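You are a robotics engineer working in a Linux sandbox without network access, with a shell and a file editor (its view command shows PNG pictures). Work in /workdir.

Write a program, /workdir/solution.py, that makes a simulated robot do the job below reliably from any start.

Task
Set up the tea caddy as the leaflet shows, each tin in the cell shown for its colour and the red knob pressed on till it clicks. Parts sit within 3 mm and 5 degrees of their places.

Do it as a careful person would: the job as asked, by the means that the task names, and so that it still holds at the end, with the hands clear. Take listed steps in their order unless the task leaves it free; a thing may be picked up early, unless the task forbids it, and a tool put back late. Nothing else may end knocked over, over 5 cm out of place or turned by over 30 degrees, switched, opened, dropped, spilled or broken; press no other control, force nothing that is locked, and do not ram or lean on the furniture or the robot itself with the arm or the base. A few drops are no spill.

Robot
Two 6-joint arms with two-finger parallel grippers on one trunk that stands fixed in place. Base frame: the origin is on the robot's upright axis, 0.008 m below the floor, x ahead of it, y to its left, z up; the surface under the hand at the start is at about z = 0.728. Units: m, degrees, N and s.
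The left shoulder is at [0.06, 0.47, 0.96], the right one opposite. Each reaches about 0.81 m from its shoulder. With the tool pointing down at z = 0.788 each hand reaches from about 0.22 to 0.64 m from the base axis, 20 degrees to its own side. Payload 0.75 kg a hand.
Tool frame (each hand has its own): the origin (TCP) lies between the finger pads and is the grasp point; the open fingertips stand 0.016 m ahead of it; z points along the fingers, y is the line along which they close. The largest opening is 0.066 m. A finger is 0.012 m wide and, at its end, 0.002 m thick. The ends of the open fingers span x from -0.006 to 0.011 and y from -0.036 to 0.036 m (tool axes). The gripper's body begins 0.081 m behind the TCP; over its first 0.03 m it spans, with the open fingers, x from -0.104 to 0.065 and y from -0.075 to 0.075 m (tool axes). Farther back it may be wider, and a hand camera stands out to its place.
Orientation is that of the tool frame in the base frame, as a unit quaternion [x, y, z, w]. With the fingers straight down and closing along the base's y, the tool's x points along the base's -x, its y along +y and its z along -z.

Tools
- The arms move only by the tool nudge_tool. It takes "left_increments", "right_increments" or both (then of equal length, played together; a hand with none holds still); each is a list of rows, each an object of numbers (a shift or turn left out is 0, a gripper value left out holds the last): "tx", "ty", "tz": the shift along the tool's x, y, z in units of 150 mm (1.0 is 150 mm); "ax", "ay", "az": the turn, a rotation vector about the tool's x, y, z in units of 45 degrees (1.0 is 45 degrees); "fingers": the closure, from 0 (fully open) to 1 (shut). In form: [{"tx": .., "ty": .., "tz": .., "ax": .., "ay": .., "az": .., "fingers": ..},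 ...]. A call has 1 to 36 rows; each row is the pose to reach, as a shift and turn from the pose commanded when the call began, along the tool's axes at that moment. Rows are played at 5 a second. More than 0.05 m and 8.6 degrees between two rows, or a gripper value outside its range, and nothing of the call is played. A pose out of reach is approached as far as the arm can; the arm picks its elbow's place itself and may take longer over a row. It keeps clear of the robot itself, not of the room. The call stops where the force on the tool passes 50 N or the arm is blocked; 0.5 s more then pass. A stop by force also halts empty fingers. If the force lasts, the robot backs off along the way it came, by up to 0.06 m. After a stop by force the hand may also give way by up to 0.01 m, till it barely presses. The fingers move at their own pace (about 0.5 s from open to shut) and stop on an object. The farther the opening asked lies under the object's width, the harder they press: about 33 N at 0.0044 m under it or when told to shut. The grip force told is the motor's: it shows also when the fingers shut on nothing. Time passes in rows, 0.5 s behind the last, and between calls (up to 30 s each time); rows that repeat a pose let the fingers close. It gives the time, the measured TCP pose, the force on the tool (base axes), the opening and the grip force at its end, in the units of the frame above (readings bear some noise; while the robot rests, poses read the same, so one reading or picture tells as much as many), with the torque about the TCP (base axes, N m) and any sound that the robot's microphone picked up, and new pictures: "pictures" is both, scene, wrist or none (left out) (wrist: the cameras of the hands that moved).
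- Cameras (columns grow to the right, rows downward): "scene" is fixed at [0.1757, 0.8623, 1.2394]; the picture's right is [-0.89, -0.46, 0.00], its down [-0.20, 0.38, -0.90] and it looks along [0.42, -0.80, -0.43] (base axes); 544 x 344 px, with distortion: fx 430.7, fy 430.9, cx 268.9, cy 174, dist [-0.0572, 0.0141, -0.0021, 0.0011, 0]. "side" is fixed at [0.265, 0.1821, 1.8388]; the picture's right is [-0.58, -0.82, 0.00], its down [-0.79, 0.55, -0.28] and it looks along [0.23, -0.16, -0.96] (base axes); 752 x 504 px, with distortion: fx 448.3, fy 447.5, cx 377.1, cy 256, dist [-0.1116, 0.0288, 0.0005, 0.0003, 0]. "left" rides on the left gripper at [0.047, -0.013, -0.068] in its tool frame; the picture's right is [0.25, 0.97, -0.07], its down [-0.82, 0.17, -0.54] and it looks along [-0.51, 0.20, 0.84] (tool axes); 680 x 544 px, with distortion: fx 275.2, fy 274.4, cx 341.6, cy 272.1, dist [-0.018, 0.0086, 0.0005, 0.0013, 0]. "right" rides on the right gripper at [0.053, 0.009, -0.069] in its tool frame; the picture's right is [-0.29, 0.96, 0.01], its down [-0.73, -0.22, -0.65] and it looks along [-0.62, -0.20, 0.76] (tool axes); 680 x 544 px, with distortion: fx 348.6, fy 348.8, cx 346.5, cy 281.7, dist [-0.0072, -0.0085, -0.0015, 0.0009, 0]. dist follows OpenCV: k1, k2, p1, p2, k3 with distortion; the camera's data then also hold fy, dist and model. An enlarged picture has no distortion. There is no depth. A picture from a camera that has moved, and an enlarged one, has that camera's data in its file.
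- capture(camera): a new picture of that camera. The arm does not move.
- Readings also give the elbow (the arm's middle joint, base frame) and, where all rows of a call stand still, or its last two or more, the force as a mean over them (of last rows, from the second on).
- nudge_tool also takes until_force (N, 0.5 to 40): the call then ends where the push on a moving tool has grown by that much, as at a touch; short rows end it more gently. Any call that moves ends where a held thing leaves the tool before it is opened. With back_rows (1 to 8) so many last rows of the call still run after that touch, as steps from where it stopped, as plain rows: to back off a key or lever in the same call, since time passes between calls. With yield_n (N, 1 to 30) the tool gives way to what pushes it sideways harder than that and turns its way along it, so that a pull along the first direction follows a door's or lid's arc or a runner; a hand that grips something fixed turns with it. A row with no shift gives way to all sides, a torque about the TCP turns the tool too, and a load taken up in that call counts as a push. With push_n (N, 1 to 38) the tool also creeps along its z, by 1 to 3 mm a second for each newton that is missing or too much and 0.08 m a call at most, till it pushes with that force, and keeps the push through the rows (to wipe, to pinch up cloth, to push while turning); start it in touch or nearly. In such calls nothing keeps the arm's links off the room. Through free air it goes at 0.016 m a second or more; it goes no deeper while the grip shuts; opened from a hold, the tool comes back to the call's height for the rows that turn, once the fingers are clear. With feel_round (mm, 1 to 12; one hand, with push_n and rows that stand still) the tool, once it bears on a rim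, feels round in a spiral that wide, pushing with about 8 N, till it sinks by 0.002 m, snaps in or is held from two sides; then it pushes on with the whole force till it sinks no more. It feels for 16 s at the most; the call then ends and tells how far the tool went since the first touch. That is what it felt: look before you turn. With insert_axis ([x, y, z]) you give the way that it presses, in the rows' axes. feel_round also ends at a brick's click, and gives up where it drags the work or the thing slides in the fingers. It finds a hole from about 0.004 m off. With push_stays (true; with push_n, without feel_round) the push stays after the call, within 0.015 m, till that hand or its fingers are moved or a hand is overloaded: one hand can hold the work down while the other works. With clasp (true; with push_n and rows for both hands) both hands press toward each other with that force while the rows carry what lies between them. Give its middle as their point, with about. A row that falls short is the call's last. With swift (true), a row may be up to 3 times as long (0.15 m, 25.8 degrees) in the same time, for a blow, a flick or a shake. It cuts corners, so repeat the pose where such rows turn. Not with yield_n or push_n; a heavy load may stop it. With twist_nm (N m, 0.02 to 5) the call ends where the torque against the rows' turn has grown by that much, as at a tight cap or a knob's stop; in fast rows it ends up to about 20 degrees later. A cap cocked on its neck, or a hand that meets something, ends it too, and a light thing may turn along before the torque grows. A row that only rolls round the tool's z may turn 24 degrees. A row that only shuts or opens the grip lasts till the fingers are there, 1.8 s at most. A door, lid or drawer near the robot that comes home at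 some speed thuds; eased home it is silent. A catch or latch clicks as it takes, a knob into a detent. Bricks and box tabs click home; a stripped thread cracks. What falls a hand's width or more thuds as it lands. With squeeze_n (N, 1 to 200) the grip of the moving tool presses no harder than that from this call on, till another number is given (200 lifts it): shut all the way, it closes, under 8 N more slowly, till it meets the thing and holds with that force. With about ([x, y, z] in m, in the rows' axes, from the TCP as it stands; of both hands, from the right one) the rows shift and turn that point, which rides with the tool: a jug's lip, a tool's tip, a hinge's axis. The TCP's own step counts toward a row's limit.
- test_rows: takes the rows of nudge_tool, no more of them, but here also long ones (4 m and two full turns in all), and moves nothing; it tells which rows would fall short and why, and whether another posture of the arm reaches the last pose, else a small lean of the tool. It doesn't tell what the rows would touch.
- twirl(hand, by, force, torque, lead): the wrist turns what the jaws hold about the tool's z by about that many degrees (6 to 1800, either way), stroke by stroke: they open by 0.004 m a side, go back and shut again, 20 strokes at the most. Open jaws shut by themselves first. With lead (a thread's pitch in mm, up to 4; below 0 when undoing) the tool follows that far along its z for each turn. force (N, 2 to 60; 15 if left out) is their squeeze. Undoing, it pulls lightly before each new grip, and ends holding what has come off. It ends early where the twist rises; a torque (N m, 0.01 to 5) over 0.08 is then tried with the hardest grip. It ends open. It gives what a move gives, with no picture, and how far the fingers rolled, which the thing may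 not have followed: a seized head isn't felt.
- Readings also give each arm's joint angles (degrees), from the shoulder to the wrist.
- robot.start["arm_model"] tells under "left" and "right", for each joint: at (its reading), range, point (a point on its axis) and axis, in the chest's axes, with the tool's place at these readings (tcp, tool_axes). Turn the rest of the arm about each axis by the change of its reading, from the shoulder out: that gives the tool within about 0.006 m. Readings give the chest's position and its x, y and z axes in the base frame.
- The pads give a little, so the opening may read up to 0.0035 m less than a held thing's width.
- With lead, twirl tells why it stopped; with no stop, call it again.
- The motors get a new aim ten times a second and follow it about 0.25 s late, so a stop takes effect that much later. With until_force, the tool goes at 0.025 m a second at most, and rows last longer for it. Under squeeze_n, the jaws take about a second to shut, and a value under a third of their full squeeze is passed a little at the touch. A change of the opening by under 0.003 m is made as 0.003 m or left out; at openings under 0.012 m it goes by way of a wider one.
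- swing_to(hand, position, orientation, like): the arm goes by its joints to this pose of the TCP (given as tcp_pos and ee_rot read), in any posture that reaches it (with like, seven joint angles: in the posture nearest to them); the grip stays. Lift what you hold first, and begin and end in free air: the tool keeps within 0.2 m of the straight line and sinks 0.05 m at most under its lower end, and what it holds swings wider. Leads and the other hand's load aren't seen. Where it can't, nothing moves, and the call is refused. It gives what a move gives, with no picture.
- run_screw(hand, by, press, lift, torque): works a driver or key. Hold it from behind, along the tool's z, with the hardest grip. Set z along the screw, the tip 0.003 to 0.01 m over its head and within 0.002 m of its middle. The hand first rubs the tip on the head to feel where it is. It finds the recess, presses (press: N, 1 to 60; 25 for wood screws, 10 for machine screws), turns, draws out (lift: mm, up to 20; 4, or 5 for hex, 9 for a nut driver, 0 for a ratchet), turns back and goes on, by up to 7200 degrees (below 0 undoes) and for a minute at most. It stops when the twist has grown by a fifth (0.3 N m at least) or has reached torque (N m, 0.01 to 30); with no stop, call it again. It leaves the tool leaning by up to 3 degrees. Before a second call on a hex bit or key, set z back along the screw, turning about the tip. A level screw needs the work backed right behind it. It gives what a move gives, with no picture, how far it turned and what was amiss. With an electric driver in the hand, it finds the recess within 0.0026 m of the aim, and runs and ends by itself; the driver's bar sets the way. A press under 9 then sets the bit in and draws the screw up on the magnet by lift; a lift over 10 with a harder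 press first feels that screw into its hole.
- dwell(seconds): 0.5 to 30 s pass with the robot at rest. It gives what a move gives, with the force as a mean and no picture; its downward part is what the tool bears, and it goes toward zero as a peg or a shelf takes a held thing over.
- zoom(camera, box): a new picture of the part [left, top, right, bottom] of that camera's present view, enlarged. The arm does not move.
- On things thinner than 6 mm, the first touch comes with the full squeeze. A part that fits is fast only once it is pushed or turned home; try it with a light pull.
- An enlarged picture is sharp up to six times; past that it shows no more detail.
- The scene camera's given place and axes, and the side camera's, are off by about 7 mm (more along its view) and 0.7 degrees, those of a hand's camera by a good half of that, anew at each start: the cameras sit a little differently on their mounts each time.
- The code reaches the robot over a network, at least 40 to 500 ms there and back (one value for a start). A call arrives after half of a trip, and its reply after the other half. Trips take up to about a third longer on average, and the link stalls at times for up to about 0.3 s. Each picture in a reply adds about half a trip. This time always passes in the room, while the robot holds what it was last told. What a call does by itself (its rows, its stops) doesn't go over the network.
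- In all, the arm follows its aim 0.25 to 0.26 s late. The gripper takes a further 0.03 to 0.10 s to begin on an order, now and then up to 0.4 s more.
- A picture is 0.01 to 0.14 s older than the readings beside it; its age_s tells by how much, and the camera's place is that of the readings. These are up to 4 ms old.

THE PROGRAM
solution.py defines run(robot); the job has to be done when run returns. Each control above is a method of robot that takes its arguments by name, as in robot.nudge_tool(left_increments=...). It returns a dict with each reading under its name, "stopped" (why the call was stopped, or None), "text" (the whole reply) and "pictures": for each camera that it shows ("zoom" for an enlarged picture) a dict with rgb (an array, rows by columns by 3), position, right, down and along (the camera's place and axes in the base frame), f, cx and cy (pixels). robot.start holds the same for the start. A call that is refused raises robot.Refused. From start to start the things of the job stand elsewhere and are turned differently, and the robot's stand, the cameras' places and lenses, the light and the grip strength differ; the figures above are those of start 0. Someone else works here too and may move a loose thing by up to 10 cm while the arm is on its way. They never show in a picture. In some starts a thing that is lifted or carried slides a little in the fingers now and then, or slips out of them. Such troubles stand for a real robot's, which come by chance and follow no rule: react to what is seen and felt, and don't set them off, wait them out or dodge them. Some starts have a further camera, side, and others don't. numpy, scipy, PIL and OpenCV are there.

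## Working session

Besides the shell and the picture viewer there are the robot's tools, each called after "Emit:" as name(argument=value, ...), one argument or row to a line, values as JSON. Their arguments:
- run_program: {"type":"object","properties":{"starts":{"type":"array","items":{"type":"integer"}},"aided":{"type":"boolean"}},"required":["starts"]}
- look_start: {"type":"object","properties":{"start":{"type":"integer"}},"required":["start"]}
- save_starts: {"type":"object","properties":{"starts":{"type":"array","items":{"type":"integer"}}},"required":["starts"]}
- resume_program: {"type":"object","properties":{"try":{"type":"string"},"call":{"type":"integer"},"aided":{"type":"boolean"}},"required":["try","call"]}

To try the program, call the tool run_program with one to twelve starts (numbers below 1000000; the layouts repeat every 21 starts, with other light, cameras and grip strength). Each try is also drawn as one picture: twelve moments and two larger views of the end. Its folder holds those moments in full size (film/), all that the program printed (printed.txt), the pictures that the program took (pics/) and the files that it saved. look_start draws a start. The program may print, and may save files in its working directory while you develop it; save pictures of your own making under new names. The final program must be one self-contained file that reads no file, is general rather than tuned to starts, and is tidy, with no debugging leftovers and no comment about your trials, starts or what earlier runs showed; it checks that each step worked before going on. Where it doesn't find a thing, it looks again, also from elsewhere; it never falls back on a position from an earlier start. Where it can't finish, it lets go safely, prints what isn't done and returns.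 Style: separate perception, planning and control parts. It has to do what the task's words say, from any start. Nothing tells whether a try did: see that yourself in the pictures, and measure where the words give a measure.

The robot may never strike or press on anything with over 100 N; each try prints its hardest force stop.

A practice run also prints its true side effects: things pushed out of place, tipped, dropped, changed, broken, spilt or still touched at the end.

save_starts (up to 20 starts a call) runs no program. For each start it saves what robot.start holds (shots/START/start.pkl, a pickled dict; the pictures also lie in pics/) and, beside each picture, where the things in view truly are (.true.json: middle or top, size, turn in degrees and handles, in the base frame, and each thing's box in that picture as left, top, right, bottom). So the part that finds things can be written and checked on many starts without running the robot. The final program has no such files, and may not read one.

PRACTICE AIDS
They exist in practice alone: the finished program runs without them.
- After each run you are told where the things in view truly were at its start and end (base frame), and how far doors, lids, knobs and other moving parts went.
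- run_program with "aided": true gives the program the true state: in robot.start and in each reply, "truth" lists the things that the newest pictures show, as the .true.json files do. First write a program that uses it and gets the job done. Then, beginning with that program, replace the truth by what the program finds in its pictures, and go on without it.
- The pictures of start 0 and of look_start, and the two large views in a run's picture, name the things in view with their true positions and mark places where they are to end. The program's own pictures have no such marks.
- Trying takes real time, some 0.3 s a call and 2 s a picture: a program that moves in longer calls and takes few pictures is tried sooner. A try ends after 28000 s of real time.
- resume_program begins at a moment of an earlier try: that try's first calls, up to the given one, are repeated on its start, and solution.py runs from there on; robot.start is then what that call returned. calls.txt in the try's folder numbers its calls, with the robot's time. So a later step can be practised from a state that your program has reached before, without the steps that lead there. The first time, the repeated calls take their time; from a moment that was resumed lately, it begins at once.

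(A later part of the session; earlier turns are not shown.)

```bash
cd /workdir && cat src/g_tracking.py; sed -n 1,290p src/h_planning.py
```

```text
class Unseen(Trouble):
    """A thing isn't where it was thought to be."""

    def __init__(self, body):
        super().__init__(f"the {body.name} isn't where it was expected")
        self.body = body


class Eyes:
    """Takes pictures with the hand cameras and keeps the world's poses up to date."""

    def __init__(self, robot, world, arms):
        self.robot, self.world, self.arms = robot, world, arms

    def _other(self, arm):
        return self.arms[arm is self.arms[0]]

    def shot(self, arm):
        return Shot(self.robot.capture(camera=arm.name)["pictures"][arm.name], arm, self._other(arm))

    def views(self, arm, focus=None):
        """The arm's present view, and an enlargement around the focus points if that shows more."""
        masks = arm.fingers + self._other(arm).bodies
        views = [View(self.robot.capture(camera=arm.name)["pictures"][arm.name], arm.camera, masks)]
        if focus is not None:
            pixels, size = views[0].project(focus), views[0].size
            half = size / 2 * max(np.max((np.ptp(pixels, axis=0) + 50) / size), 0.25)
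            if half[0] < 0.33 * size[0] and views[0].holds(pixels).any():
                middle = np.clip((pixels.min(0) + pixels.max(0)) / 2, half, size - half)
                box = [int(v) for v in np.r_[middle - half, middle + half]]
                views.append(View(self.robot.zoom(camera=arm.name, box=box)["pictures"]["zoom"], arm.camera, masks))
        return views

    def fit(self, views, loose, rounds=(1.0, 0.5, 0.2, 0.06)):
        """Fit the loose bodies with the dividers that stand in them, and trim the poses of the hands that look."""
        bodies = [*loose, *(b for b in self.world.known if b.shape in (SHORT, LONG) and b.parent in loose and b not in loose)]
        looking = [arm for arm in self.arms if any(view.camera is arm.camera for view in views)]
        hands = {arm.tool: spreads(1.0, 0.3) for arm in looking}
        return Fit(list(itertools.product(views, bodies)), [*self.world.known, self.world.trunk], {**loose, **hands}, rounds)

    def track(self, views, loose, optional=(), least=0.4):
        """Update the loose bodies from the views; all but the optional ones have to show."""
        expected, best, most = {body: body.local for body in loose}, None, -1
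        for wider in (1, 3):
            fit = self.fit(views, {body: wider * spread for body, spread in loose.items()})
            fit.undo()
            shares = {body: fit.confidence(body) for body in loose if body not in optional}
            if min(shares.values(), default=1) > most + 0.1 * (most >= least):
                best, most, weakest = fit, min(shares.values(), default=1), min(shares, key=shares.get, default=None)
            if most > 0.7:
                break
        if most < least:
            raise Unseen(weakest)
        best.redo()
        for arm in self.arms:
            arm.adopt_trim()
        for body, local in expected.items():
            if body.parent and np.abs(apply(local, body.shape.vertices) - apply(body.local, body.shape.vertices)).max() > 2 * MM:
                self.prefer(views, body, local, 0.25 * loose[body])

    def evidence_for(self, views, part, local, spread, rounds=(1, 0.4)):
        """How well the part fits the views from this pose on, and the pose that it ends in."""
        before, part.local = part.local, local
        fit = Fit([(view, part) for view in views], [*self.world.known, self.world.trunk], {part: spread(part)}, rounds)
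        found, part.local = part.local, before
        return fit.evidence(), found

    def prefer(self, views, part, local, spread):
        """A wide search may end on a neighbouring edge; take this other pose if it fits the views better."""
        options = [self.evidence_for(views, part, start, lambda _: spread) for start in (part.local, local)]
        part.local = max(options, key=lambda option: option[0])[1]

    def lies_otherwise(self, views, part):
        """Try all the ways in which a tin or the knob can rest where it is; tell whether another one fits better."""
        def weigh(T, spread):
            evidence, T = self.evidence_for(views, part, T, lambda b: spread_about(b, shift(b.middle), spread), (1, 0.5, 0.15))
            return evidence * plausibility(T), T

        spot = shift((*part.middle[:2], self.world.table))
        ([standing], spread), (lying, lying_spread) = stances_of(part)
        options = [weigh(spot @ T, spread) for T in (standing, part.flipped(standing))]
        most, best = max(options + [weigh(spot @ T, lying_spread) for T in lying], key=lambda option: option[0])
        otherwise = best[:3, 2] @ part.T[:3, 2] < 0.95 and most > max(1.1 * weigh(part.T, spread)[0], CLEARLY)
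        part.put(best if otherwise else part.T)
        return otherwise

    def gone(self, views, bodies, update=False):
        """Those of the bodies that these views should show, but don't."""
        missing = []
        for body in bodies:
            middle = shift(body.middle)
            turns = (0.1, 0.1, 0) if body.shape in (TIN, KNOB) else (0.1, 0.1, 2)
            fit = Fit(list(itertools.product(views, self.world.group(body))), [*self.world.known, self.world.trunk],
                      {body: spread_about(body, middle, spreads((4, 4, 0.7), turns))})
            if sum(edges.proof.sum() for edges in fit.edges) > 14 and fit.support()[1] < 0.33:
                missing.append(body)
            if not update or body in missing:
                fit.undo()
        return missing

    def find_in_hand(self, arm, views, spread):
        """Search for a part that has slid or swivelled since it was taken; only a clearly better pose is adopted."""
        def trial(local):
            part.local = local
            fit = self.fit(views, {part: 2 * spread})
            found = part.local
            fit.undo()
            return fit, found

        part, before = arm.held, arm.held.local
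        options = [(1.2 * trial(before)[0].evidence(), before)]
        for angle, drop in itertools.product(range(-60, 61, 12), (0, 8, 16)):
            slip = shift(PINCH - drop * MM * arm.tool.T[2, :3]) @ pose(turn(Y * angle * DEG)) @ shift(-PINCH)
            fit, found = trial(slip @ arm.taken)
            options.append((fit.evidence() * (fit.confidence(part) > 0.45), found))
        part.local = max(options, key=lambda option: option[0])[1]


# =============================================================================
# Planning: grips, viewpoints and routes that keep clear of everything
# =============================================================================

class Obstacles:
    def __init__(self, bodies, floor):
        self.bodies, self.floor = bodies, floor
        self.skins = [body.outside(body.shape.skin) for body in bodies]
        self.lo, self.hi = (np.reshape([f(skin, axis=0) for skin in self.skins], (-1, 3)) for f in (np.min, np.max))

    def gap(self, bodies, most):
        """The least distance between the bodies and the obstacles, counted up to `most`."""
        for body in bodies:
            skin = body.outside(body.shape.skin)
            lo, hi = skin.min(0) - most, skin.max(0) + most
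            most = min(most, skin[:, 2].min() - self.floor)
            for k in np.flatnonzero(np.all((self.lo < hi) & (self.hi > lo), axis=1)):
                mine = skin[np.all((skin > self.lo[k] - most) & (skin < self.hi[k] + most), axis=1)]
                theirs = self.skins[k][np.all((self.skins[k] > lo) & (self.skins[k] < hi), axis=1)]
                most = min(self.bodies[k].distance(mine).min(initial=most), body.distance(theirs).min(initial=most))
                if most < -2 * MM:
                    return float(most)
        return float(most)


def pinch(point, azimuth, lean):
    """The tool's pose when it pinches a point from above, leaning along the azimuth."""
    R = turn(Z * azimuth * DEG) @ turn(Y * (180 - lean) * DEG)
    return pose(R, point - R @ PINCH)


def spun(T, count=24):
    return [T @ pose(turn(Z * 2 * np.pi * k / count)) for k in range(count)]


class Station:
    """Where a part is taken or left: its equally good poses, the hand's way out, and the fingers' opening."""

    def __init__(self, poses, way_out, width, ignore=(), crowd=()):
        self.poses, self.way_out, self.width, self.ignore, self.crowd = poses, way_out, width, ignore, crowd


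class Planner:
    def __init__(self, world, arms):
        self.world, self.arms = world, arms
        self.variety, self.dice = 0, np.random.default_rng(0)

    def whim(self):
        """A random extra cost, so that a choice that has failed repeatedly isn't made again."""
        return self.variety * self.dice.random()

    def obstacles(self, arm=None, ignore=(), crowd=()):
        """All things but those in this arm's hand."""
        bodies = [b for b in self.world.known if b not in ignore and not (arm and b.rides_on(arm.tool))]
        return Obstacles([*bodies, *crowd, self.world.trunk], self.world.table)

    def other_arm(self, arm):
        return Obstacles([body for other in self.arms if other is not arm for body in other.bodies], 0)

    @staticmethod
    def ghost(arm, T, width=None):
        return Limb(arm.chain, arm.chain.readings_for(T), arm.width if width is None else width)

    def _best_stand(self, arm, grip, station, obstacles, bound):
        """The cheapest of a station's poses for this grip, if one costs less than the bound."""
        options = []
        for T in station.poses:
            strain = arm.chain.strain(T @ grip)
            if strain <= 1:
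                strain = max(strain, arm.chain.strain(shift(station.way_out) @ T @ grip))
            if strain <= 1:
                options.append((0.5 * strain ** 2 + 0.03 * abs(arm.chain.solve(T @ grip)[5])
                                + 0.3 * (1 + (T @ grip)[2, 2]), T))
        best = None
        for cost, T in sorted(options, key=lambda option: option[0]):
            if cost >= bound:
                break
            gap = 10 * MM
            for share in (0, 0.4, 1):
                gap = obstacles.gap(self.ghost(arm, shift(share * station.way_out) @ T @ grip, station.width).outer, gap)
                total = cost + ((10 * MM - gap) / (6 * MM)) ** 3 if gap > -2 * MM else np.inf
                if total >= bound:
                    break
            else:
                bound, best = total, T
        return bound, best

    def choose(self, arm, part, grips, stations, bound=20.0):
        """The best of the (cost, grip) pairs: its whole cost, the grip and the part's pose at each station."""
        obstacles = [self.obstacles(None, (part, *station.ignore), station.crowd) for station in stations]
        best = None
        for cost, grip in sorted(((cost + self.whim(), grip) for cost, grip in grips), key=lambda option: option[0]):
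            poses = []
            while cost < bound and len(poses) < len(stations):
                more, T = self._best_stand(arm, grip, stations[len(poses)], obstacles[len(poses)], bound - cost)
                cost = np.inf if T is None else cost + more
                poses.append(T)
            if cost < bound:
                bound, best = cost, (cost, grip, poses)
        return best

    def _waypoints(self, chain, corners):
        """Joint readings, a row apart, along straight lines in joint space."""
        path = [corners[0]]
        for a, b in zip(corners, corners[1:]):
            poses = [chain.forward(q) for q in np.linspace(a, b, 7)]
            steps = np.array([difference(A, B) for A, B in zip(poses, poses[1:])])
            rows = max(6 * np.linalg.norm(steps[:, :3], axis=1).max() / 0.03,
                       6 * np.linalg.norm(steps[:, 3:], axis=1).max() / (6.5 * DEG), np.abs(b - a).max() / (8 * DEG))
            path += list(np.linspace(a, b, int(np.ceil(rows - 0.01)) + 1)[1:])
        return path

    def route(self, arm, goal, width=None):
        """A path to the goal: straight if that is free, else raised and drawn in toward the shoulder."""
        chain, obstacles, other = arm.chain, self.obstacles(arm), self.other_arm(arm)
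        ghost = Limb(chain, arm.q, max(arm.width, width or 0))
        load = [b.copy_at(b.local, ghost.tool) for b in self.world.known if b.parent is arm.tool]

        def gap(q):
            ghost.q = q
            ghost.place()
            return obstacles.gap(load + ghost.outer, other.gap(load + ghost.outer, 50 * MM) / 2)

        def lifted(q, rise, draw):
            T = shift(rise * Z) @ chain.forward(q)
            w = chain.wrist(T)
            out = min(max(norm(w[:2]) - draw, min(norm(w[:2]), 0.3)), np.sqrt(max(REACH ** 2 - w[2] ** 2, 0.04)))
            q = chain.solve(shift((out / norm(w[:2]) - 1) * w * (1, 1, 0)) @ T)
            return np.clip(q, chain.limits[:, 0] + 4 * DEG, chain.limits[:, 1] - 4 * DEG)

        start, end, floor = arm.q, chain.readings_for(goal), self.world.floor
        rising = bool(self.world.missing) and min(arm.tool.p[2], goal[2, 3]) < floor + 40 * MM
        obstacles.floor = self.world.table if rising else floor
        ends = [(chain.forward(q)[:3, 3], gap(q) - 2 * MM) for q in (start, end)]
        if ends[1][1] < -3 * MM:
            return None
        top = max(p[2] for p, _ in ends)
        legs = [(start, ends[0][0], 0.4), (start, ends[0][0], 1), (end, ends[1][0], 1), (end, ends[1][0], 0.4)]
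        ways = [[lifted(q, share * max(top + rise - p[2], 0), draw * (share == 1)) for q, p, share in legs]
                for draw in (0, 0.12) for rise in (-0.12, -0.06, 0, 0.04, 0.08, 0.13, 0.2) if top + rise > floor]
        best, most, least = None, -np.inf, min(5 * MM, *(g for _, g in ends))
        for corners in ways if rising else [[], *ways]:
            path, spare = self._waypoints(chain, [start, *corners, end]), 0
            for q in path[1:-1]:
                found = gap(q)
                need = min(22 * MM, *(g + 0.15 * norm(ghost.tool.p - p) for p, g in ends))
                spare = min(spare, found - need)
                if spare <= most or found < least:
                    break
            else:
                best, most = path[1:] or path, spare
                if spare == 0:
                    break
        return best

    def ways_apart(self, arm):
        """Short straight moves through free room that widen the gap between the arms, the best first."""
        obstacles, other, options = self.obstacles(arm), self.other_arm(arm), []
        room, gap = obstacles.gap(arm.outer, 10 * MM) - MM, other.gap(arm.outer, 50 * MM)
        for way in itertools.product((-1, 0, 1), (-1, 0, 1), (0.2, 1)):
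            goal = shift(50 * MM * unit(np.array(way))) @ arm.tool.T
            ghosts = [self.ghost(arm, between(arm.tool.T, goal, share)).outer for share in (0.3, 1)]
            gain = sum(other.gap(ghost, 0.1) - gap for ghost in ghosts)
            if gap < 45 * MM and gain > 0 and arm.chain.strain(goal) < 1 and obstacles.gap(sum(ghosts, []), 10 * MM) > room:
                options.append((gain, goal[:3, 3] - arm.tool.p))
        return [way for _, way in sorted(options, key=lambda option: -option[0])]

    @staticmethod
    def gaze(chain, eye, target, roll):
        """The tool's pose with its camera at eye and the target just beyond the fingertips in the picture."""
        sight, wanted = unit(PINCH + 11 * MM * X - chain.mount[:3, 3]), unit(np.subtract(target, eye))
        out = np.subtract(eye, chain.shoulder)
        R = turn(Z * (np.arctan2(out[1], out[0]) + roll * DEG)) @ turn(Y * np.pi)
        R = turn(unit(np.cross(R @ sight, wanted)) * np.arccos(np.clip(R @ sight @ wanted, -1, 1))) @ R
        return pose(R, eye - R @ chain.mount[:3, 3])

    def viewpoints(self, arm, points, distance, elevation, crowd=(), ignore=(), along=None):
        """Tool poses from which this arm sees the points, the best first.

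        crowd: bodies that will be near. along: a line along which to look, if that can be done.
        """
        chain, target = arm.chain, points.mean(0)
        things = [b for b in [*self.world.known, self.world.trunk, *crowd] if b not in ignore and not b.rides_on(arm.tool)]
        obstacles, options = Obstacles(things, self.world.floor), []
        for azimuth, rise, far in itertools.product(range(0, 360, 20), (-12, 0, 12, 24), (1, 1.25, 1.6)):
            eye = target + far * distance * turn(Z * azimuth * DEG) @ turn(-Y * (elevation + rise) * DEG) @ X
            if norm(eye - chain.shoulder) > REACH + 0.12:
                continue
            cost = 4 * np.mean(first_hits(eye, points, things)[0] < 1) + abs(rise) / 24 + 2 * (far - 1) + 2 * self.whim()
            if along is not None:
                cost += 6 * max(0.65 - abs(unit(eye - target) @ along), 0)
            for roll in range(-120, 121, 40):
                T = self.gaze(chain, eye, target, roll)
                if chain.strain(T) < 0.7:
                    options.append((cost + 0.25 * np.abs(chain.solve(T) - arm.q).max(), T))
        for _, T in sorted(options, key=lambda option: option[0]):
            if obstacles.gap(self.ghost(arm, T, OPENING).outer, 40 * MM) > 35 * MM:
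                yield T


# Camera places (left arm; mirrored for the right), points looked at, the hand's roll and opening.
SURVEY = [((0.36, 0.42, 1.20), (0.50, 0.38), 0, 66), ((0.48, 0.34, 1.20), (0.62, 0.28), 70, 66),
          ((0.46, 0.24, 1.12), (0.60, 0.02), -50, 48), ((0.39, 0.14, 1.10), (0.62, 0.00), 30, 66),
          ((0.32, 0.08, 1.08), (0.62, 0.00), 80, 30), ((0.27, 0.22, 1.21), (0.48, 0.04), -10, 66),
          ((0.30, 0.30, 1.08), (0.62, 0.02), 0, 48)]


def work_place(planner, caddy):
    """A pose of the caddy in which both hands can work on it from above, and for which little has to be cleared."""
    world, small, places = planner.world, planner.world.small, []
    rest = planner.obstacles(ignore=[*world.group(caddy), *small, world.rod, *(arm.held for arm in planner.arms)])
    rest.floor, rod = 0, Obstacles([world.rod] * (world.rod.parent is None), 0)
    for x, y, yaw in itertools.product(np.arange(0.265, 0.34, 0.01), np.arange(-0.02, 0.07, 0.02), (-100, -90, -80)):
        ghost = caddy.copy_at(pose(turn(Z * yaw * DEG), (x, y, world.table)))
        gap = rest.gap([ghost], 50 * MM)
        near = [b for b in small if ghost.distance(b.outside(b.shape.skin)).min() < 20 * MM]
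        if gap > 8 * MM:
            gap = rod.gap([ghost], gap)
            places.append((((50 * MM - gap) / (20 * MM)) ** 2 + 20 * (gap < 8 * MM) + len(near) + ((y - 0.02) / 0.04) ** 2
                           + ((x - 0.29) / 0.04) ** 2 + abs(yaw + 90) / 20, ghost.T))
    return min(places, key=lambda place: place[0], default=(0, caddy.T))[1]


def plan_carry(planner, caddy, goal, room):
    """The caddy's poses on a way over all things, and each hand's grip; None if a hand can't manage."""
    obstacles = planner.obstacles(ignore=planner.world.group(caddy))

    def height(T):
        clear = (h for h in np.arange(20, 130, 5) * MM if obstacles.gap([caddy.copy_at(shift(h * Z) @ T)], room + MM) > room)
        return next(clear, 130 * MM)

    flat = [between(caddy.T, goal, share) for share in np.linspace(0, 1, 12)]
    heights, grips = list(map(height, flat[1:-1])), {}
    way = [shift(max(heights[max(k - 3, 0):k + 2]) * Z) @ T for k, T in enumerate(flat)]
    for arm in planner.arms:
        bound = 20.0
        for cost, grip in post_grips(caddy, -arm.chain.side):
            thickness = (POST if abs(grip[0, 1]) > 0.5 else 43.8) * MM * caddy.scale
            ends = [Station([T], -55 * MM * (T @ grip)[:3, 2], min(thickness + 24 * MM, OPENING)) for T in (caddy.T, goal)]
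            joints = np.array([arm.chain.solve(T @ grip) for T in way])
            if np.abs(np.diff(joints, axis=0)).max() < 25 * DEG:
                plan = planner.choose(arm, caddy, [(cost, grip)], ends + [Station([T], 0 * Z, thickness) for T in way[::2]], bound)
                if plan:
                    bound, grips[arm] = plan[0], (grip, ends[0], thickness)
    return (way, grips) if len(grips) == 2 else None


def plan_drawing(planner, body, awkwardness):
    """A one-handed slide through free room to where the body's awkwardness (m) is least."""
    obstacles = planner.obstacles(ignore=planner.world.group(body))
    obstacles.floor, options = 0, []
    for x, y, yaw in itertools.product(np.arange(-0.12, 0.13, 0.02), np.arange(-0.12, 0.13, 0.02), (-20, -10, 0, 10, 20)):
        ghost = body.copy_at(pose(turn(Z * yaw * DEG), body.middle + (x, y, 0)) @ shift(-body.middle) @ body.T)
        if over_table(ghost.outside(body.shape.vertices) - 0.05 * X).all():
            options.append((awkwardness(ghost) + 0.1 * np.hypot(x, y) + abs(yaw) * MM, ghost.T))
    room = min(obstacles.gap([body], 12 * MM) - 2 * MM, 10 * MM)
    for _, goal in sorted(options, key=lambda option: option[0]):
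        if obstacles.gap([body.copy_at(between(body.T, goal, share)) for share in (1, 0.75, 0.5, 0.25)], 12 * MM) > room:
            with contextlib.suppress(Trouble):
                return plan_slide(planner, planner.arms, body, goal)
    raise Trouble(f"the hands can't reach the {body.name}")


def plan_drawing_near(planner, caddy):
    """A slide after which both hands reach the caddy's posts better."""
    return plan_drawing(planner, caddy, lambda ghost: max(
        norm(ghost.at(-arm.chain.side * LENGTH, 0, HOLE) - arm.chain.shoulder) for arm in planner.arms))


def plan_drawing_clear(planner, rod):
    """A slide that brings the middle of a fallen rod out into the open, within the right hand's reach."""
    others = np.vstack(planner.obstacles(ignore=[rod]).skins)[:, :2]

    def awkwardness(ghost):
        room = np.linalg.norm(others - ghost.middle[:2], axis=1).min()
        return 2 * max(0.1 - room, 0) + max(abs(norm(ghost.middle - planner.arms[1].chain.shoulder) - 0.5) - 0.1, 0)

    return plan_drawing(planner, rod, awkwardness)


def post_grips(caddy, end):
    x = end * (LENGTH + POST / 2) * MM * caddy.scale
    return [((lean / 35) ** 2 + 0.3 * (azimuth % 180 == 0), pinch(np.array([x, 0, 118 * MM * caddy.scale]), azimuth, lean))
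            for azimuth in (0, 90, 180, 270) for lean in range(-70, 71, 7)]


def grips_on(part):
    """The ways to hold a part, as pairs of a cost and the tool's pose in the part's frame."""
```

```bash
cd /workdir && sed -n 291,540p src/h_planning.py; cat src/i_control.py
```

```text
    top = part.shape.vertices[:, 2].max() * part.scale
    if part.shape in (TIN, KNOB):
        depth = (18 if part.shape is TIN else 11) * MM
        if part.upright:
            outermost = [(6.5, pinch((top - 0.7 * depth) * Z - np.sign(lean) * thickness_of(part) / 6 * X, 0, lean))
                         for lean in (-91, -84, -70, -63, 63, 70, 84, 91)]
            return [((lean / 35) ** 2, pinch((top - depth) * Z, 0, lean)) for lean in range(-84, 85, 7)] + outermost
        return [(abs(lean) / 90, pinch(np.interp(abs(lean), (70, 110), (top - depth, depth)) * Z, 0, lean))
                for lean in range(-175, 180, 10)]
    places = {SHORT: (-19, 19, -30, 30, -40, 40), LONG: (-19, 19, -30, 30), CARD: (0, -25, 25)}[part.shape]
    return [(abs(x) / 40 + (lean / 30) ** 2 + 0.2 * (x * np.cos(azimuth * DEG) < 0),
             pinch(np.array([x * MM, 0, top - 14 * MM]), azimuth, lean))
            for x in places for azimuth in (0, 180) for lean in range(-56, 57, 8)]


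def bottom_grips(plate):
    return [(cost + 1, plate.flipped(pose()) @ grip) for cost, grip in grips_on(plate)]


def edge_grips(plate):
    """Grips across the height of a divider that lies flat."""
    return [(abs(x) / 40 + (lean / 30) ** 2, pose(turn(X * np.pi / 2), (plate.shape.centre + x * MM * X) * plate.scale)
             @ pinch(np.zeros(3), azimuth, lean))
            for x in (-24, 24, -42, 42) for azimuth in (0, 180) for lean in range(-48, 49, 8) if plate.shape is not CARD]


def grasp_pose(part, grip):
    """The tool's pose for this grip. A plate that leans in its slot is taken upright, or it would wedge there."""
    T, lean = part.T @ grip @ shift(PINCH), np.arcsin(np.clip(part.T[2, 1], -1, 1))
    if part.shape in (SHORT, LONG, CARD) and abs(lean) < 6 * DEG:
        T[:3, :3] = turn(-lean * part.T[:3, 0]) @ T[:3, :3]
    return T @ shift(-PINCH)


def thickness_of(part, grip=pose()):
    """What lies between the pads, with the tool at this pose in the part's frame."""
    plate = DIVIDER_HEIGHT if abs(grip[2, 1]) > 0.7 else PLATE
    size = {TIN: 2 * TIN_RADIUS, KNOB: 2 * KNOB_RADIUS, ROD: 2 * ROD_RADIUS, RACK: 12, CADDY: 10}.get(part.shape, plate)
    return size * MM * part.scale


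def twins(part, T):
    """The poses in which a part looks the same as at T."""
    return spun(T, 24 if isinstance(part.shape, Turned) else 1 if part.shape is CARD else 2)


def source_of(part):
    rise, room = {LONG: (85, 8), TIN: (45, 22), KNOB: (45, 24), ROD: (45, 20)}.get(part.shape, (40, 8))
    if part.parent is not None and part.parent.shape is CADDY:
        rise, room = 65, 8
    return Station(twins(part, part.T), rise * MM * Z, min(thickness_of(part) + room * MM, OPENING))


class Move:
    """A planned pick and place."""

    def __init__(self, arm, part, stations, plan):
        self.arm, self.part, self.source, self.target = arm, part, stations[0], stations[-1]
        self.cost, self.grip, self.poses = plan


def plan_move(planner, arm, part, target, bound=20.0, grips=None):
    """A move of the part to the target; a part that is in the hand keeps its grip."""
    if arm.held is part:
        stations, grips = [target], [(0, inverse(part.local))]
    else:
        stations, grips = [source_of(part), target], grips or grips_on(part)
    plan = planner.choose(arm, part, grips, stations, bound)
    return plan and Move(arm, part, stations, plan)


def plan_lift(planner, arm, plate):
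    """Any grip by which a fallen plate can be lifted."""
    moves = []
    for grips in (grips_on(plate) + bottom_grips(plate), edge_grips(plate)):
        if grips:
            stations = [Station(spun(plate.T, 2), 50 * MM * Z, min(thickness_of(plate, grips[0][1]) + 16 * MM, OPENING))]
            plan = planner.choose(arm, plate, grips, stations)
            moves += [Move(arm, plate, stations, plan)] if plan else []
    if not moves:
        raise Trouble(f"no grip for the {plate.name}")
    return min(moves, key=lambda move: move.cost)


def plan_exchange(planner, giver, taker, grips, *onward):
    """The taker's move with the giver's plate, from a pose in the air between the arms to any onward stations."""
    plate, edge, best = giver.held, -np.sign(grips[0][1][2, 2]), None
    obstacles = planner.obstacles(ignore=[plate])
    for rise, yaw, roll in itertools.product((0.2, 0.27), range(0, 360, 30), (-45, 45, -65, 65, -25, 25, -85, 85)):
        T = pose(turn(Z * yaw * DEG) @ turn(X * roll * DEG), (0.45, 0, planner.world.table + rise)) @ shift(-plate.shape.centre)
        if giver.chain.strain(T @ inverse(plate.local)) < 0.8:
            offering = planner.ghost(giver, T @ inverse(plate.local), min(giver.width + 16 * MM, OPENING))
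            if obstacles.gap([plate.copy_at(T), *offering.outer], 25 * MM) > 20 * MM:
                stations = [Station([T], 45 * MM * edge * T[:3, 2], 24 * MM, crowd=offering.bodies), *onward]
                plan = planner.choose(taker, plate, grips, stations, best.cost if best else 20)
                best = Move(taker, plate, stations, plan) if plan else best
    return best


def free_spots(planner, part, arms, avoid=()):
    """Places on the table that these arms reach and that leave room round the part, the best first."""
    world = planner.world
    grid = np.array([(x, y, world.table + 15 * MM) for x in np.arange(0.3, 0.63, 0.02) for y in np.arange(-0.5, 0.5, 0.02)])
    others = [b for b in [*world.known, *avoid] if b is not part and b.parent is None]
    room = np.min([np.linalg.norm((grid[:, None] - b.outside(b.shape.skin))[..., :2], axis=2).min(1) for b in others], axis=0)
    reach = np.max([np.linalg.norm((grid - arm.chain.shoulder)[:, :2], axis=1) for arm in arms], axis=0)
    cost = (np.maximum(0.1 - room, 0) / 0.03) ** 2 + (np.maximum(np.abs(reach - 0.46) - 0.08, 0) / 0.05) ** 2
    cost += np.linalg.norm(grid - part.p, axis=1) + 100 * (room < 0.045)
    while cost.min() < 100:
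        spot = grid[np.argmin(cost)]
        yield shift((*spot[:2], world.table))
        cost += 100 * (np.linalg.norm(grid - spot, axis=1) < 0.05)


def plan_laying(planner, arm, avoid=()):
    """The tool's pose in which its load, as it is held now, touches the table and nothing else."""
    part, obstacles = arm.held, planner.obstacles(arm, crowd=avoid)
    low, obstacles.floor = part.outside(part.shape.vertices)[:, 2].min(), planner.world.table - 6 * MM
    for spot in free_spots(planner, part, [arm], avoid):
        way = shift(spot[:3, 3] - (*part.middle[:2], low))
        goal = way @ arm.tool.T
        if arm.chain.strain(goal) < 1 and obstacles.gap([part.copy_at(way @ part.T), *planner.ghost(arm, goal).outer], 6 * MM) > 5 * MM:
            return goal
    return None


def parking_moves(planner, arm, part, arms, avoid=(), count=6):
    """Moves that stand the part on a free spot; failing that, a fallen part is laid there with its top toward the arm."""
    width = min(thickness_of(part) + 20 * MM, OPENING)
    laid = shift(thickness_of(part) / 2 * Z) @ LYING @ shift(-part.shape.centre * part.scale)
    for turns in [()] if part.upright else [(), (-30, 0, 30), (-90, -60, 60, 90), (-150, -120, 120, 150, 180)]:
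        for spot in itertools.islice(free_spots(planner, part, arms, avoid), count):
            toward = np.arctan2(*(arm.chain.shoulder - spot[:3, 3])[1::-1])
            poses = [T for yaw in turns for T in spun(spot @ pose(turn(Z * (toward + yaw * DEG))) @ laid)]
            move = plan_move(planner, arm, part, Station(poses or spun(spot), 45 * MM * Z, width), 9 if part.upright else 12)
            if move:
                yield move


def plan_handover(planner, giver, taker, part, target):
    """The giver's move to the spot from which the taker can best bring the part to the target."""
    def cost(move):
        stand = part.T, part.parent
        part.put(move.poses[-1])
        onward = plan_move(planner, taker, part, target, 10)
        part.put(*stand)
        return move.cost + 2 * onward.cost if onward else np.inf

    return min(parking_moves(planner, giver, part, planner.arms, count=14), key=cost, default=None)


def plan_access(planner, arm, part, arms, avoid=()):
    """A move that parks the part, or else one of the loose things that keep the hand from it."""
    small = [b for b in planner.world.small if b is not part and not arm.held]
    lane = [part.copy_at(shift(part.p + far * unit((arm.chain.shoulder - part.p) * (1, 1, 0))))
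            for far in (0, 0.06, 0.12, 0.18)]
    move = next(parking_moves(planner, arm, part, arms, avoid), None)
    for other in sorted(small, key=lambda b: norm(b.p - lane[1].p))[:3]:
        move = move or next(parking_moves(planner, arm, other, [arm], [*avoid, *lane]), None)
    if move is None:
        raise Trouble(f"the {arm.name} hand can't get at the {part.name}")
    return move


def plan_slide(planner, arms, body, goal):
    """A grip on the rod, a rail of the rack, or a wall or post of the caddy, by which it can be slid to the goal."""
    if body.shape is ROD:
        holds = [((0, 0, z), Z) for z in range(40, 310, 22)]
    elif body.shape is RACK:
        holds = [((x, y, 16), Y) for x in (-35, 35) for y in (-60, -20, 20, 60)]
    else:
        holds = [((x, y, RIM - 14), X) for x in (-97, -32, 32, 97) for y in (5 - WIDTH, WIDTH - 5) if y < 0 or abs(x) > 70]
        holds += [((end * (LENGTH + POST / 2), 0, 108), Y) for end in (-1, 1)]
    holds = [(body.at(*point), np.arctan2(*(body.T[:3, :3] @ along)[1::-1]) / DEG) for point, along in holds]
    grips = [((lean / 35) ** 2 + norm((point - body.middle)[:2]) / 0.04, inverse(body.T) @ pinch(point, azimuth + half, lean))
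             for point, azimuth in holds for half in (0, 180) for lean in range(-64, 65, 8)]
    stations = [Station([body.T], 45 * MM * Z, 30 * MM), Station([goal], 45 * MM * Z, 30 * MM, planner.world.group(body))]
    moves = [Move(arm, body, stations, plan) for arm in arms for plan in [planner.choose(arm, body, grips, stations)] if plan]
    if not moves:
        raise Trouble(f"no grip on the {body.name}")
    return min(moves, key=lambda move: move.cost)


def nearer_rack(planner, arm, rack, plate, target):
    """The nearest pose of the rack from which the hand can take this plate."""
    stand = rack.T
    for far in np.arange(0.02, 0.15, 0.01):
        goal = shift(far * unit((arm.chain.shoulder - plate.p) * (1, 1, 0))) @ stand
        rack.put(goal)
        move = plan_move(planner, arm, plate, target, 8)
        easy = move and arm.chain.strain(shift(move.source.way_out) @ move.poses[0] @ move.grip) < 0.8
        rack.put(stand)
        if easy:
            return goal
    raise Trouble(f"no grip for the {plate.name}")


def rod_seat(caddy, out=0.0):
    """The rod's pose in the caddy when it is drawn out by so many nominal mm."""
    return pose(turn(-Y * np.pi / 2), np.array([LENGTH + POST + ROD_HEAD + out, 0, HOLE]) * MM * caddy.scale)


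def plan_threading(planner, caddy, rod):
    """The right hand's move through the first post, if still needed, and the left hand's through the second."""
    left, right = planner.arms

    def grips(z, sign):
        return [(((lean - 22) / 15) ** 2, pinch(z * MM * rod.scale * Z, 0, side * (90 + sign * lean)))
                for side in (-1, 1) for lean in range(8, 44, 7)]

    def out(distance):
        return distance * MM * caddy.scale * caddy.T[:3, 0]

    width = thickness_of(rod) + 20 * MM
    for hold in [rod.inside(apply(right.tool.T, PINCH))[2] / MM] if right.held else (122, 140, 105, 158):
        halfway = hold - ROD_HEAD + 28
        target = Station(spun(caddy.T @ rod_seat(caddy, halfway)), out(ROD_LENGTH + 10 - halfway), width)
        through = not right.held and (planner.world.rod_to_go or np.inf) < halfway + 40
        first = None if through else plan_move(planner, right, rod, target, grips=grips(hold, 1))
        if first or through:
            crowd = planner.ghost(right, first.poses[-1] @ first.grip, width).bodies if first else []
            stations = [Station(spun(caddy.T @ rod_seat(caddy)), out(halfway), width, crowd=crowd)]
            plan = planner.choose(left, rod, grips(ROD_LENGTH - 68, -1), stations)
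            if plan:
                return first, Move(left, rod, stations, plan)
    return None


def plan_rod_home(planner, caddy, rod):
    """The left hand's move that takes the rod home along its axis, without spinning it."""
    home = caddy.T @ rod_seat(caddy)
    home = home @ pose(turn(Z * yaw_of(inverse(home) @ rod.T)))
    return Move(planner.arms[0], rod, [Station([home], 0 * Z, thickness_of(rod) + 20 * MM)], (0, inverse(rod.local), [home]))


def pressing_room():
    """A pressing hand's aim lies nearer to the trunk than the hand, and the robot keeps that aim off its trunk."""
    return [Body("trunk", TRUNK, "grey", shift(35 * MM * X))]


def plan_touch(planner, arm, part, z, facing):
    """How the fingertips get onto the end face of a round part that lies at z and faces up or down its axis."""
    point = (z * part.scale + facing * 2.2) * MM * Z
    grips = [((lean / 20) ** 2, pinch(point, 0, 90 - 90 * facing + lean)) for lean in range(-40, 41, 10)]
    stations = [Station(spun(part.T), facing * 35 * MM * part.T[:3, 2], 8 * MM, crowd=pressing_room())]
    plan = planner.choose(arm, part, grips, stations)
    if plan is None:
        raise Trouble(f"the {arm.name} hand can't press on the {part.name}")
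    return Move(arm, part, stations, plan)


# =============================================================================
# Control: moving soft joints that have friction
# =============================================================================

FRICTION = np.array([0.24, 0.6, 0.36, 0.12, 0.04, 0.25]) * DEG   # how far a joint trails its aim
DROOP = np.array([0, 2.3, 1.7, 0, 0, 0]) * DEG                   # per metre of the weight's lever
FINEST = np.array([0.05, 0.07, 0.1, 0.1, 0, 0.15]) * DEG         # smaller corrections are left out
STIFFNESS = np.array([43, 265, 227, 78, 37, 10.4])                # N m per radian
LEARNING = np.array([0.5, 0.6, 0.5, 0.3, 0.2, 0.3])
MOST_ROWS = 36


class Stopped(Trouble):
    """The robot ended a move early."""


def row_between(A, B):
    step = difference(A, B) / np.repeat([0.15, 45 * DEG], 3)
    return dict(zip(("tx", "ty", "tz", "ax", "ay", "az"), map(float, step)))


class Arm(Limb):
    """A limb with its motors' aim, and the leads of that aim at which each joint starts to move."""

    def __init__(self, name, start):
        chain = Chain(name, start)
        super().__init__(chain, chain.read(start), start[name + "_gripper_width"])
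        self.name, self.held, self.taken, self.exit = name, None, None, None
        self.aim, self.heading = self.neutral(self.q), np.zeros(6)
        self.forget_leads()

    def forget_leads(self):
        self.leads = {sign: sign * FRICTION for sign in (-1, 1)}

    def grips(self, thickness):
        return max(thickness - 5 * MM, 1.2 * MM) < self.width < thickness + 4 * MM

    def neutral(self, q):
        return q - DROOP * self.chain.levers(q)

    def slack_aim(self):
        return self.neutral(self.q) + (self.leads[1] + self.leads[-1]) / 2

    def pressing_aim(self, force, point=PINCH, q=None):
        """The aim at which the tool, with the joints at q, presses with this force."""
        q = self.q if q is None else q
        bend = self.chain.jacobian(q + self.chain.error(q), point)[:3].T @ force / STIFFNESS
        slack = (self.leads[1] - self.leads[-1]) / 2
        return self.neutral(q) + self.leads[-1] + slack + bend + np.clip(2 * bend, -slack, slack)

    def adopt_trim(self):
        self.trim = inverse(self.chain.forward(self.q + self.chain.error(self.q))) @ self.tool.local

    def line(self, goal, step=6 * MM):
        """Joint readings along the straight way to the goal."""
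        poses = [T @ inverse(self.trim) for T in steps_between(self.tool.T, goal, step)]
        if self.chain.strain(poses[-1]) > 1.25:
            raise Trouble(f"the {self.name} hand can't reach its place")
        return [self.chain.readings_for(T) for T in poses]

    def aims_for(self, path):
        """The motors' aims that draw the joints along a path of readings; the first takes up the slack."""
        aims, aim, resting = [], self.aim, self.q
        self.heading = np.zeros(6)
        for q in path:
            moves = np.abs(q - resting) > FINEST
            lead = np.where(q > resting, self.leads[1], self.leads[-1])
            if not aims:
                aims.append(np.where(moves & ((q > resting) != (aim > self.neutral(resting) + lead)),
                                     self.neutral(resting) + lead, aim))
            self.heading = np.where(moves, np.sign(q - resting), self.heading)
            aim, resting = np.where(moves, self.neutral(q) + lead, aim), np.where(moves, q, resting)
            aims.append(aim)
        return aims

    def in_rows(self, aims):
        """The aims, with more between them where a step is too long for one row."""
        rows = []
        for a, b in zip([self.aim, *aims], aims):
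            step = difference(self.chain.forward(a), self.chain.forward(b))
            rows += list(np.linspace(a, b, int(max(norm(step[:3]) / 0.046, norm(step[3:]) / (8 * DEG))) + 2)[1:])
        return rows

    def learn(self):
        """After a move through free air, correct the leads by those that the joints needed."""
        expected = np.where(self.heading > 0, self.leads[1], self.leads[-1])
        surprise = np.clip(self.aim - self.neutral(self.q) - expected, -DEG, DEG) * np.abs(self.heading) * LEARNING
        for sign in (-1, 1):
            self.leads[sign] = self.leads[sign] + surprise * np.where(self.heading == sign, 1, [0.4] * 3 + [1] * 3)
        width = np.clip(self.leads[1] - self.leads[-1], FRICTION, 3.5 * FRICTION)
        middle = np.clip((self.leads[1] + self.leads[-1]) / 2, -2 * DEG, 2 * DEG)
        self.leads = {sign: middle + sign * width / 2 for sign in (-1, 1)}


class Rig:
    """Both arms, and all the calls that move them."""

    def __init__(self, robot):
        self.robot, self.reply, self.clicks = robot, robot.start, 0
        self.arms = self.left, self.right = [Arm(name, robot.start) for name in ("left", "right")]

    def other(self, arm):
        return self.right if arm is self.left else self.left

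    def _call(self, control, **arguments):
        try:
            self.reply = reply = control(**arguments)
        except self.robot.Refused as refusal:
            raise Stopped(str(refusal)) from refusal
        self.clicks += any(sound in reply["text"] for sound in ("snap", "click"))
        for arm in self.arms:
            arm.q, arm.width = arm.chain.read(reply), reply[arm.name + "_gripper_width"]
            arm.place()

    def reset_aim(self, arm, aim=None):
        """Give the arm an absolute aim, so that later rows count from a known pose."""
        aim = arm.slack_aim() if aim is None else aim
        T = arm.chain.forward(aim)
        try:
            self._call(self.robot.swing_to, hand=arm.name, position=T[:3, 3].tolist(),
                       orientation=Rotation.from_matrix(T[:3, :3]).as_quat().tolist(),
                       like=list(map(float, self.reply[arm.name + "_joint angles"])))
            arm.aim = aim
        except Stopped:
            arm.aim = arm.q   # where the robot leaves it after a stop or a release

    def play(self, aims, widths=None):
        """Send each arm's aims as rows, with the fingers' opening where one is given."""
        aims = {arm: arm.in_rows(path) for arm, path in aims.items()}
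        count = max(map(len, aims.values()))
        for first in range(0, count, MOST_ROWS):
            rows, ends = {}, {}
            for arm, path in aims.items():
                part = [path[min(k, len(path) - 1)] for k in range(first, min(first + MOST_ROWS, count))]
                grip = {"fingers": float(np.clip(1 - widths[arm] / OPENING, 0, 1))} if arm in (widths or {}) else {}
                origin, ends[arm] = arm.chain.forward(arm.aim), part[-1]
                rows[arm.name + "_increments"] = [{**row_between(origin, arm.chain.forward(q)), **grip} for q in part]
            self._call(self.robot.nudge_tool, **rows)
            for arm, aim in ends.items():
                arm.aim = aim
            why = self.reply["stopped"] or ("out of reach" in self.reply["text"] and "a pose was out of reach")
            if why:
                for arm in self.arms:
                    self.reset_aim(arm)
                raise Stopped(why)

    def follow(self, paths, widths=None):
        """Move through free air along paths of joint readings."""
        self.play({arm: arm.aims_for(path) for arm, path in paths.items()}, widths)
        for arm in paths:
            arm.learn()

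    def settle(self, arm, goal, within=1.2 * MM, points=PINCH, step=6 * MM, tries=6):
        """Go straight to the goal, and correct until the given points of the tool are there."""
        for done in range(tries):
            miss = np.linalg.norm(apply(goal, points) - apply(arm.tool.T, points), axis=-1).max()
            if miss < within and norm(difference(goal, arm.tool.T)[3:]) < 0.8 * DEG:
                return
            if done >= 2 and miss > 9 * MM:
                arm.forget_leads()
                self.reset_aim(arm)
                raise Stopped(f"something is in the {arm.name} hand's way")
            self.follow({arm: arm.line(goal, step)})

    def feed(self, arm, goal, way, point=PINCH, force=3.0, stride=12 * MM):
        """Advance along `way` to the goal in growing steps, pressing with the force (N) on whatever blocks.

        Returns the distance that is left.
        """
        def miss():
            return apply(goal, point) - apply(arm.tool.T, point)

        step, stalls, aside = 4 * MM, 0, np.zeros(3)
        while miss() @ way > MM and stalls < 2:
            before = miss() @ way
            aimed = max(before - step, 0)
            self.play({arm: arm.aims_for(arm.line(shift(aside - aimed * way) @ goal, 5 * MM))})
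            left = miss() @ way
            if left - aimed < min(2.5 * MM, max(0.6 * (before - aimed), MM)):
                step, stalls = min(1.5 * step, stride), 0
                aside = np.clip(aside + 0.35 * (miss() - left * way), -2 * MM, 2 * MM)
            else:
                self.play({arm: [arm.pressing_aim(force * (1 + stalls / 2) * way, point)] * 2})
                step, stalls = 3 * MM, stalls + 1 + (aimed == 0) if before - miss() @ way < 1.5 * MM else 0
        return miss() @ way

    def set_down(self, heights):
        """Lower each hand to its height, or until its load comes to rest on something."""
        goals = {arm: pose(arm.tool.T[:3, :3], (*arm.tool.p[:2], height)) for arm, height in heights.items()}
        fall = max((arm.tool.p[2] - height for arm, height in heights.items()), default=0)
        for rise in np.arange(-2 * MM, fall - 4 * MM, 9 * MM)[::-1]:
            goals = {arm: goal for arm, goal in goals.items() if self.reply[arm.name + "_force"][2] < 7}
            if goals:
                self.follow({arm: arm.line(shift(rise * Z) @ goal, 4 * MM) for arm, goal in goals.items()})

    def grip(self, widths):
        self.play({arm: [arm.aim] * 2 for arm in widths}, widths)

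    def relax(self, *arms):
        """Stop pressing: bring the aim back to where the joints stand."""
        self.ease({arm: arm.slack_aim() for arm in arms})

    def ease(self, aims):
        rows = int(max(np.abs(aim - arm.aim).max() for arm, aim in aims.items()) / DEG) + 2
        self.play({arm: list(np.linspace(arm.aim, aim, rows + 1)[1:]) for arm, aim in aims.items()})
```

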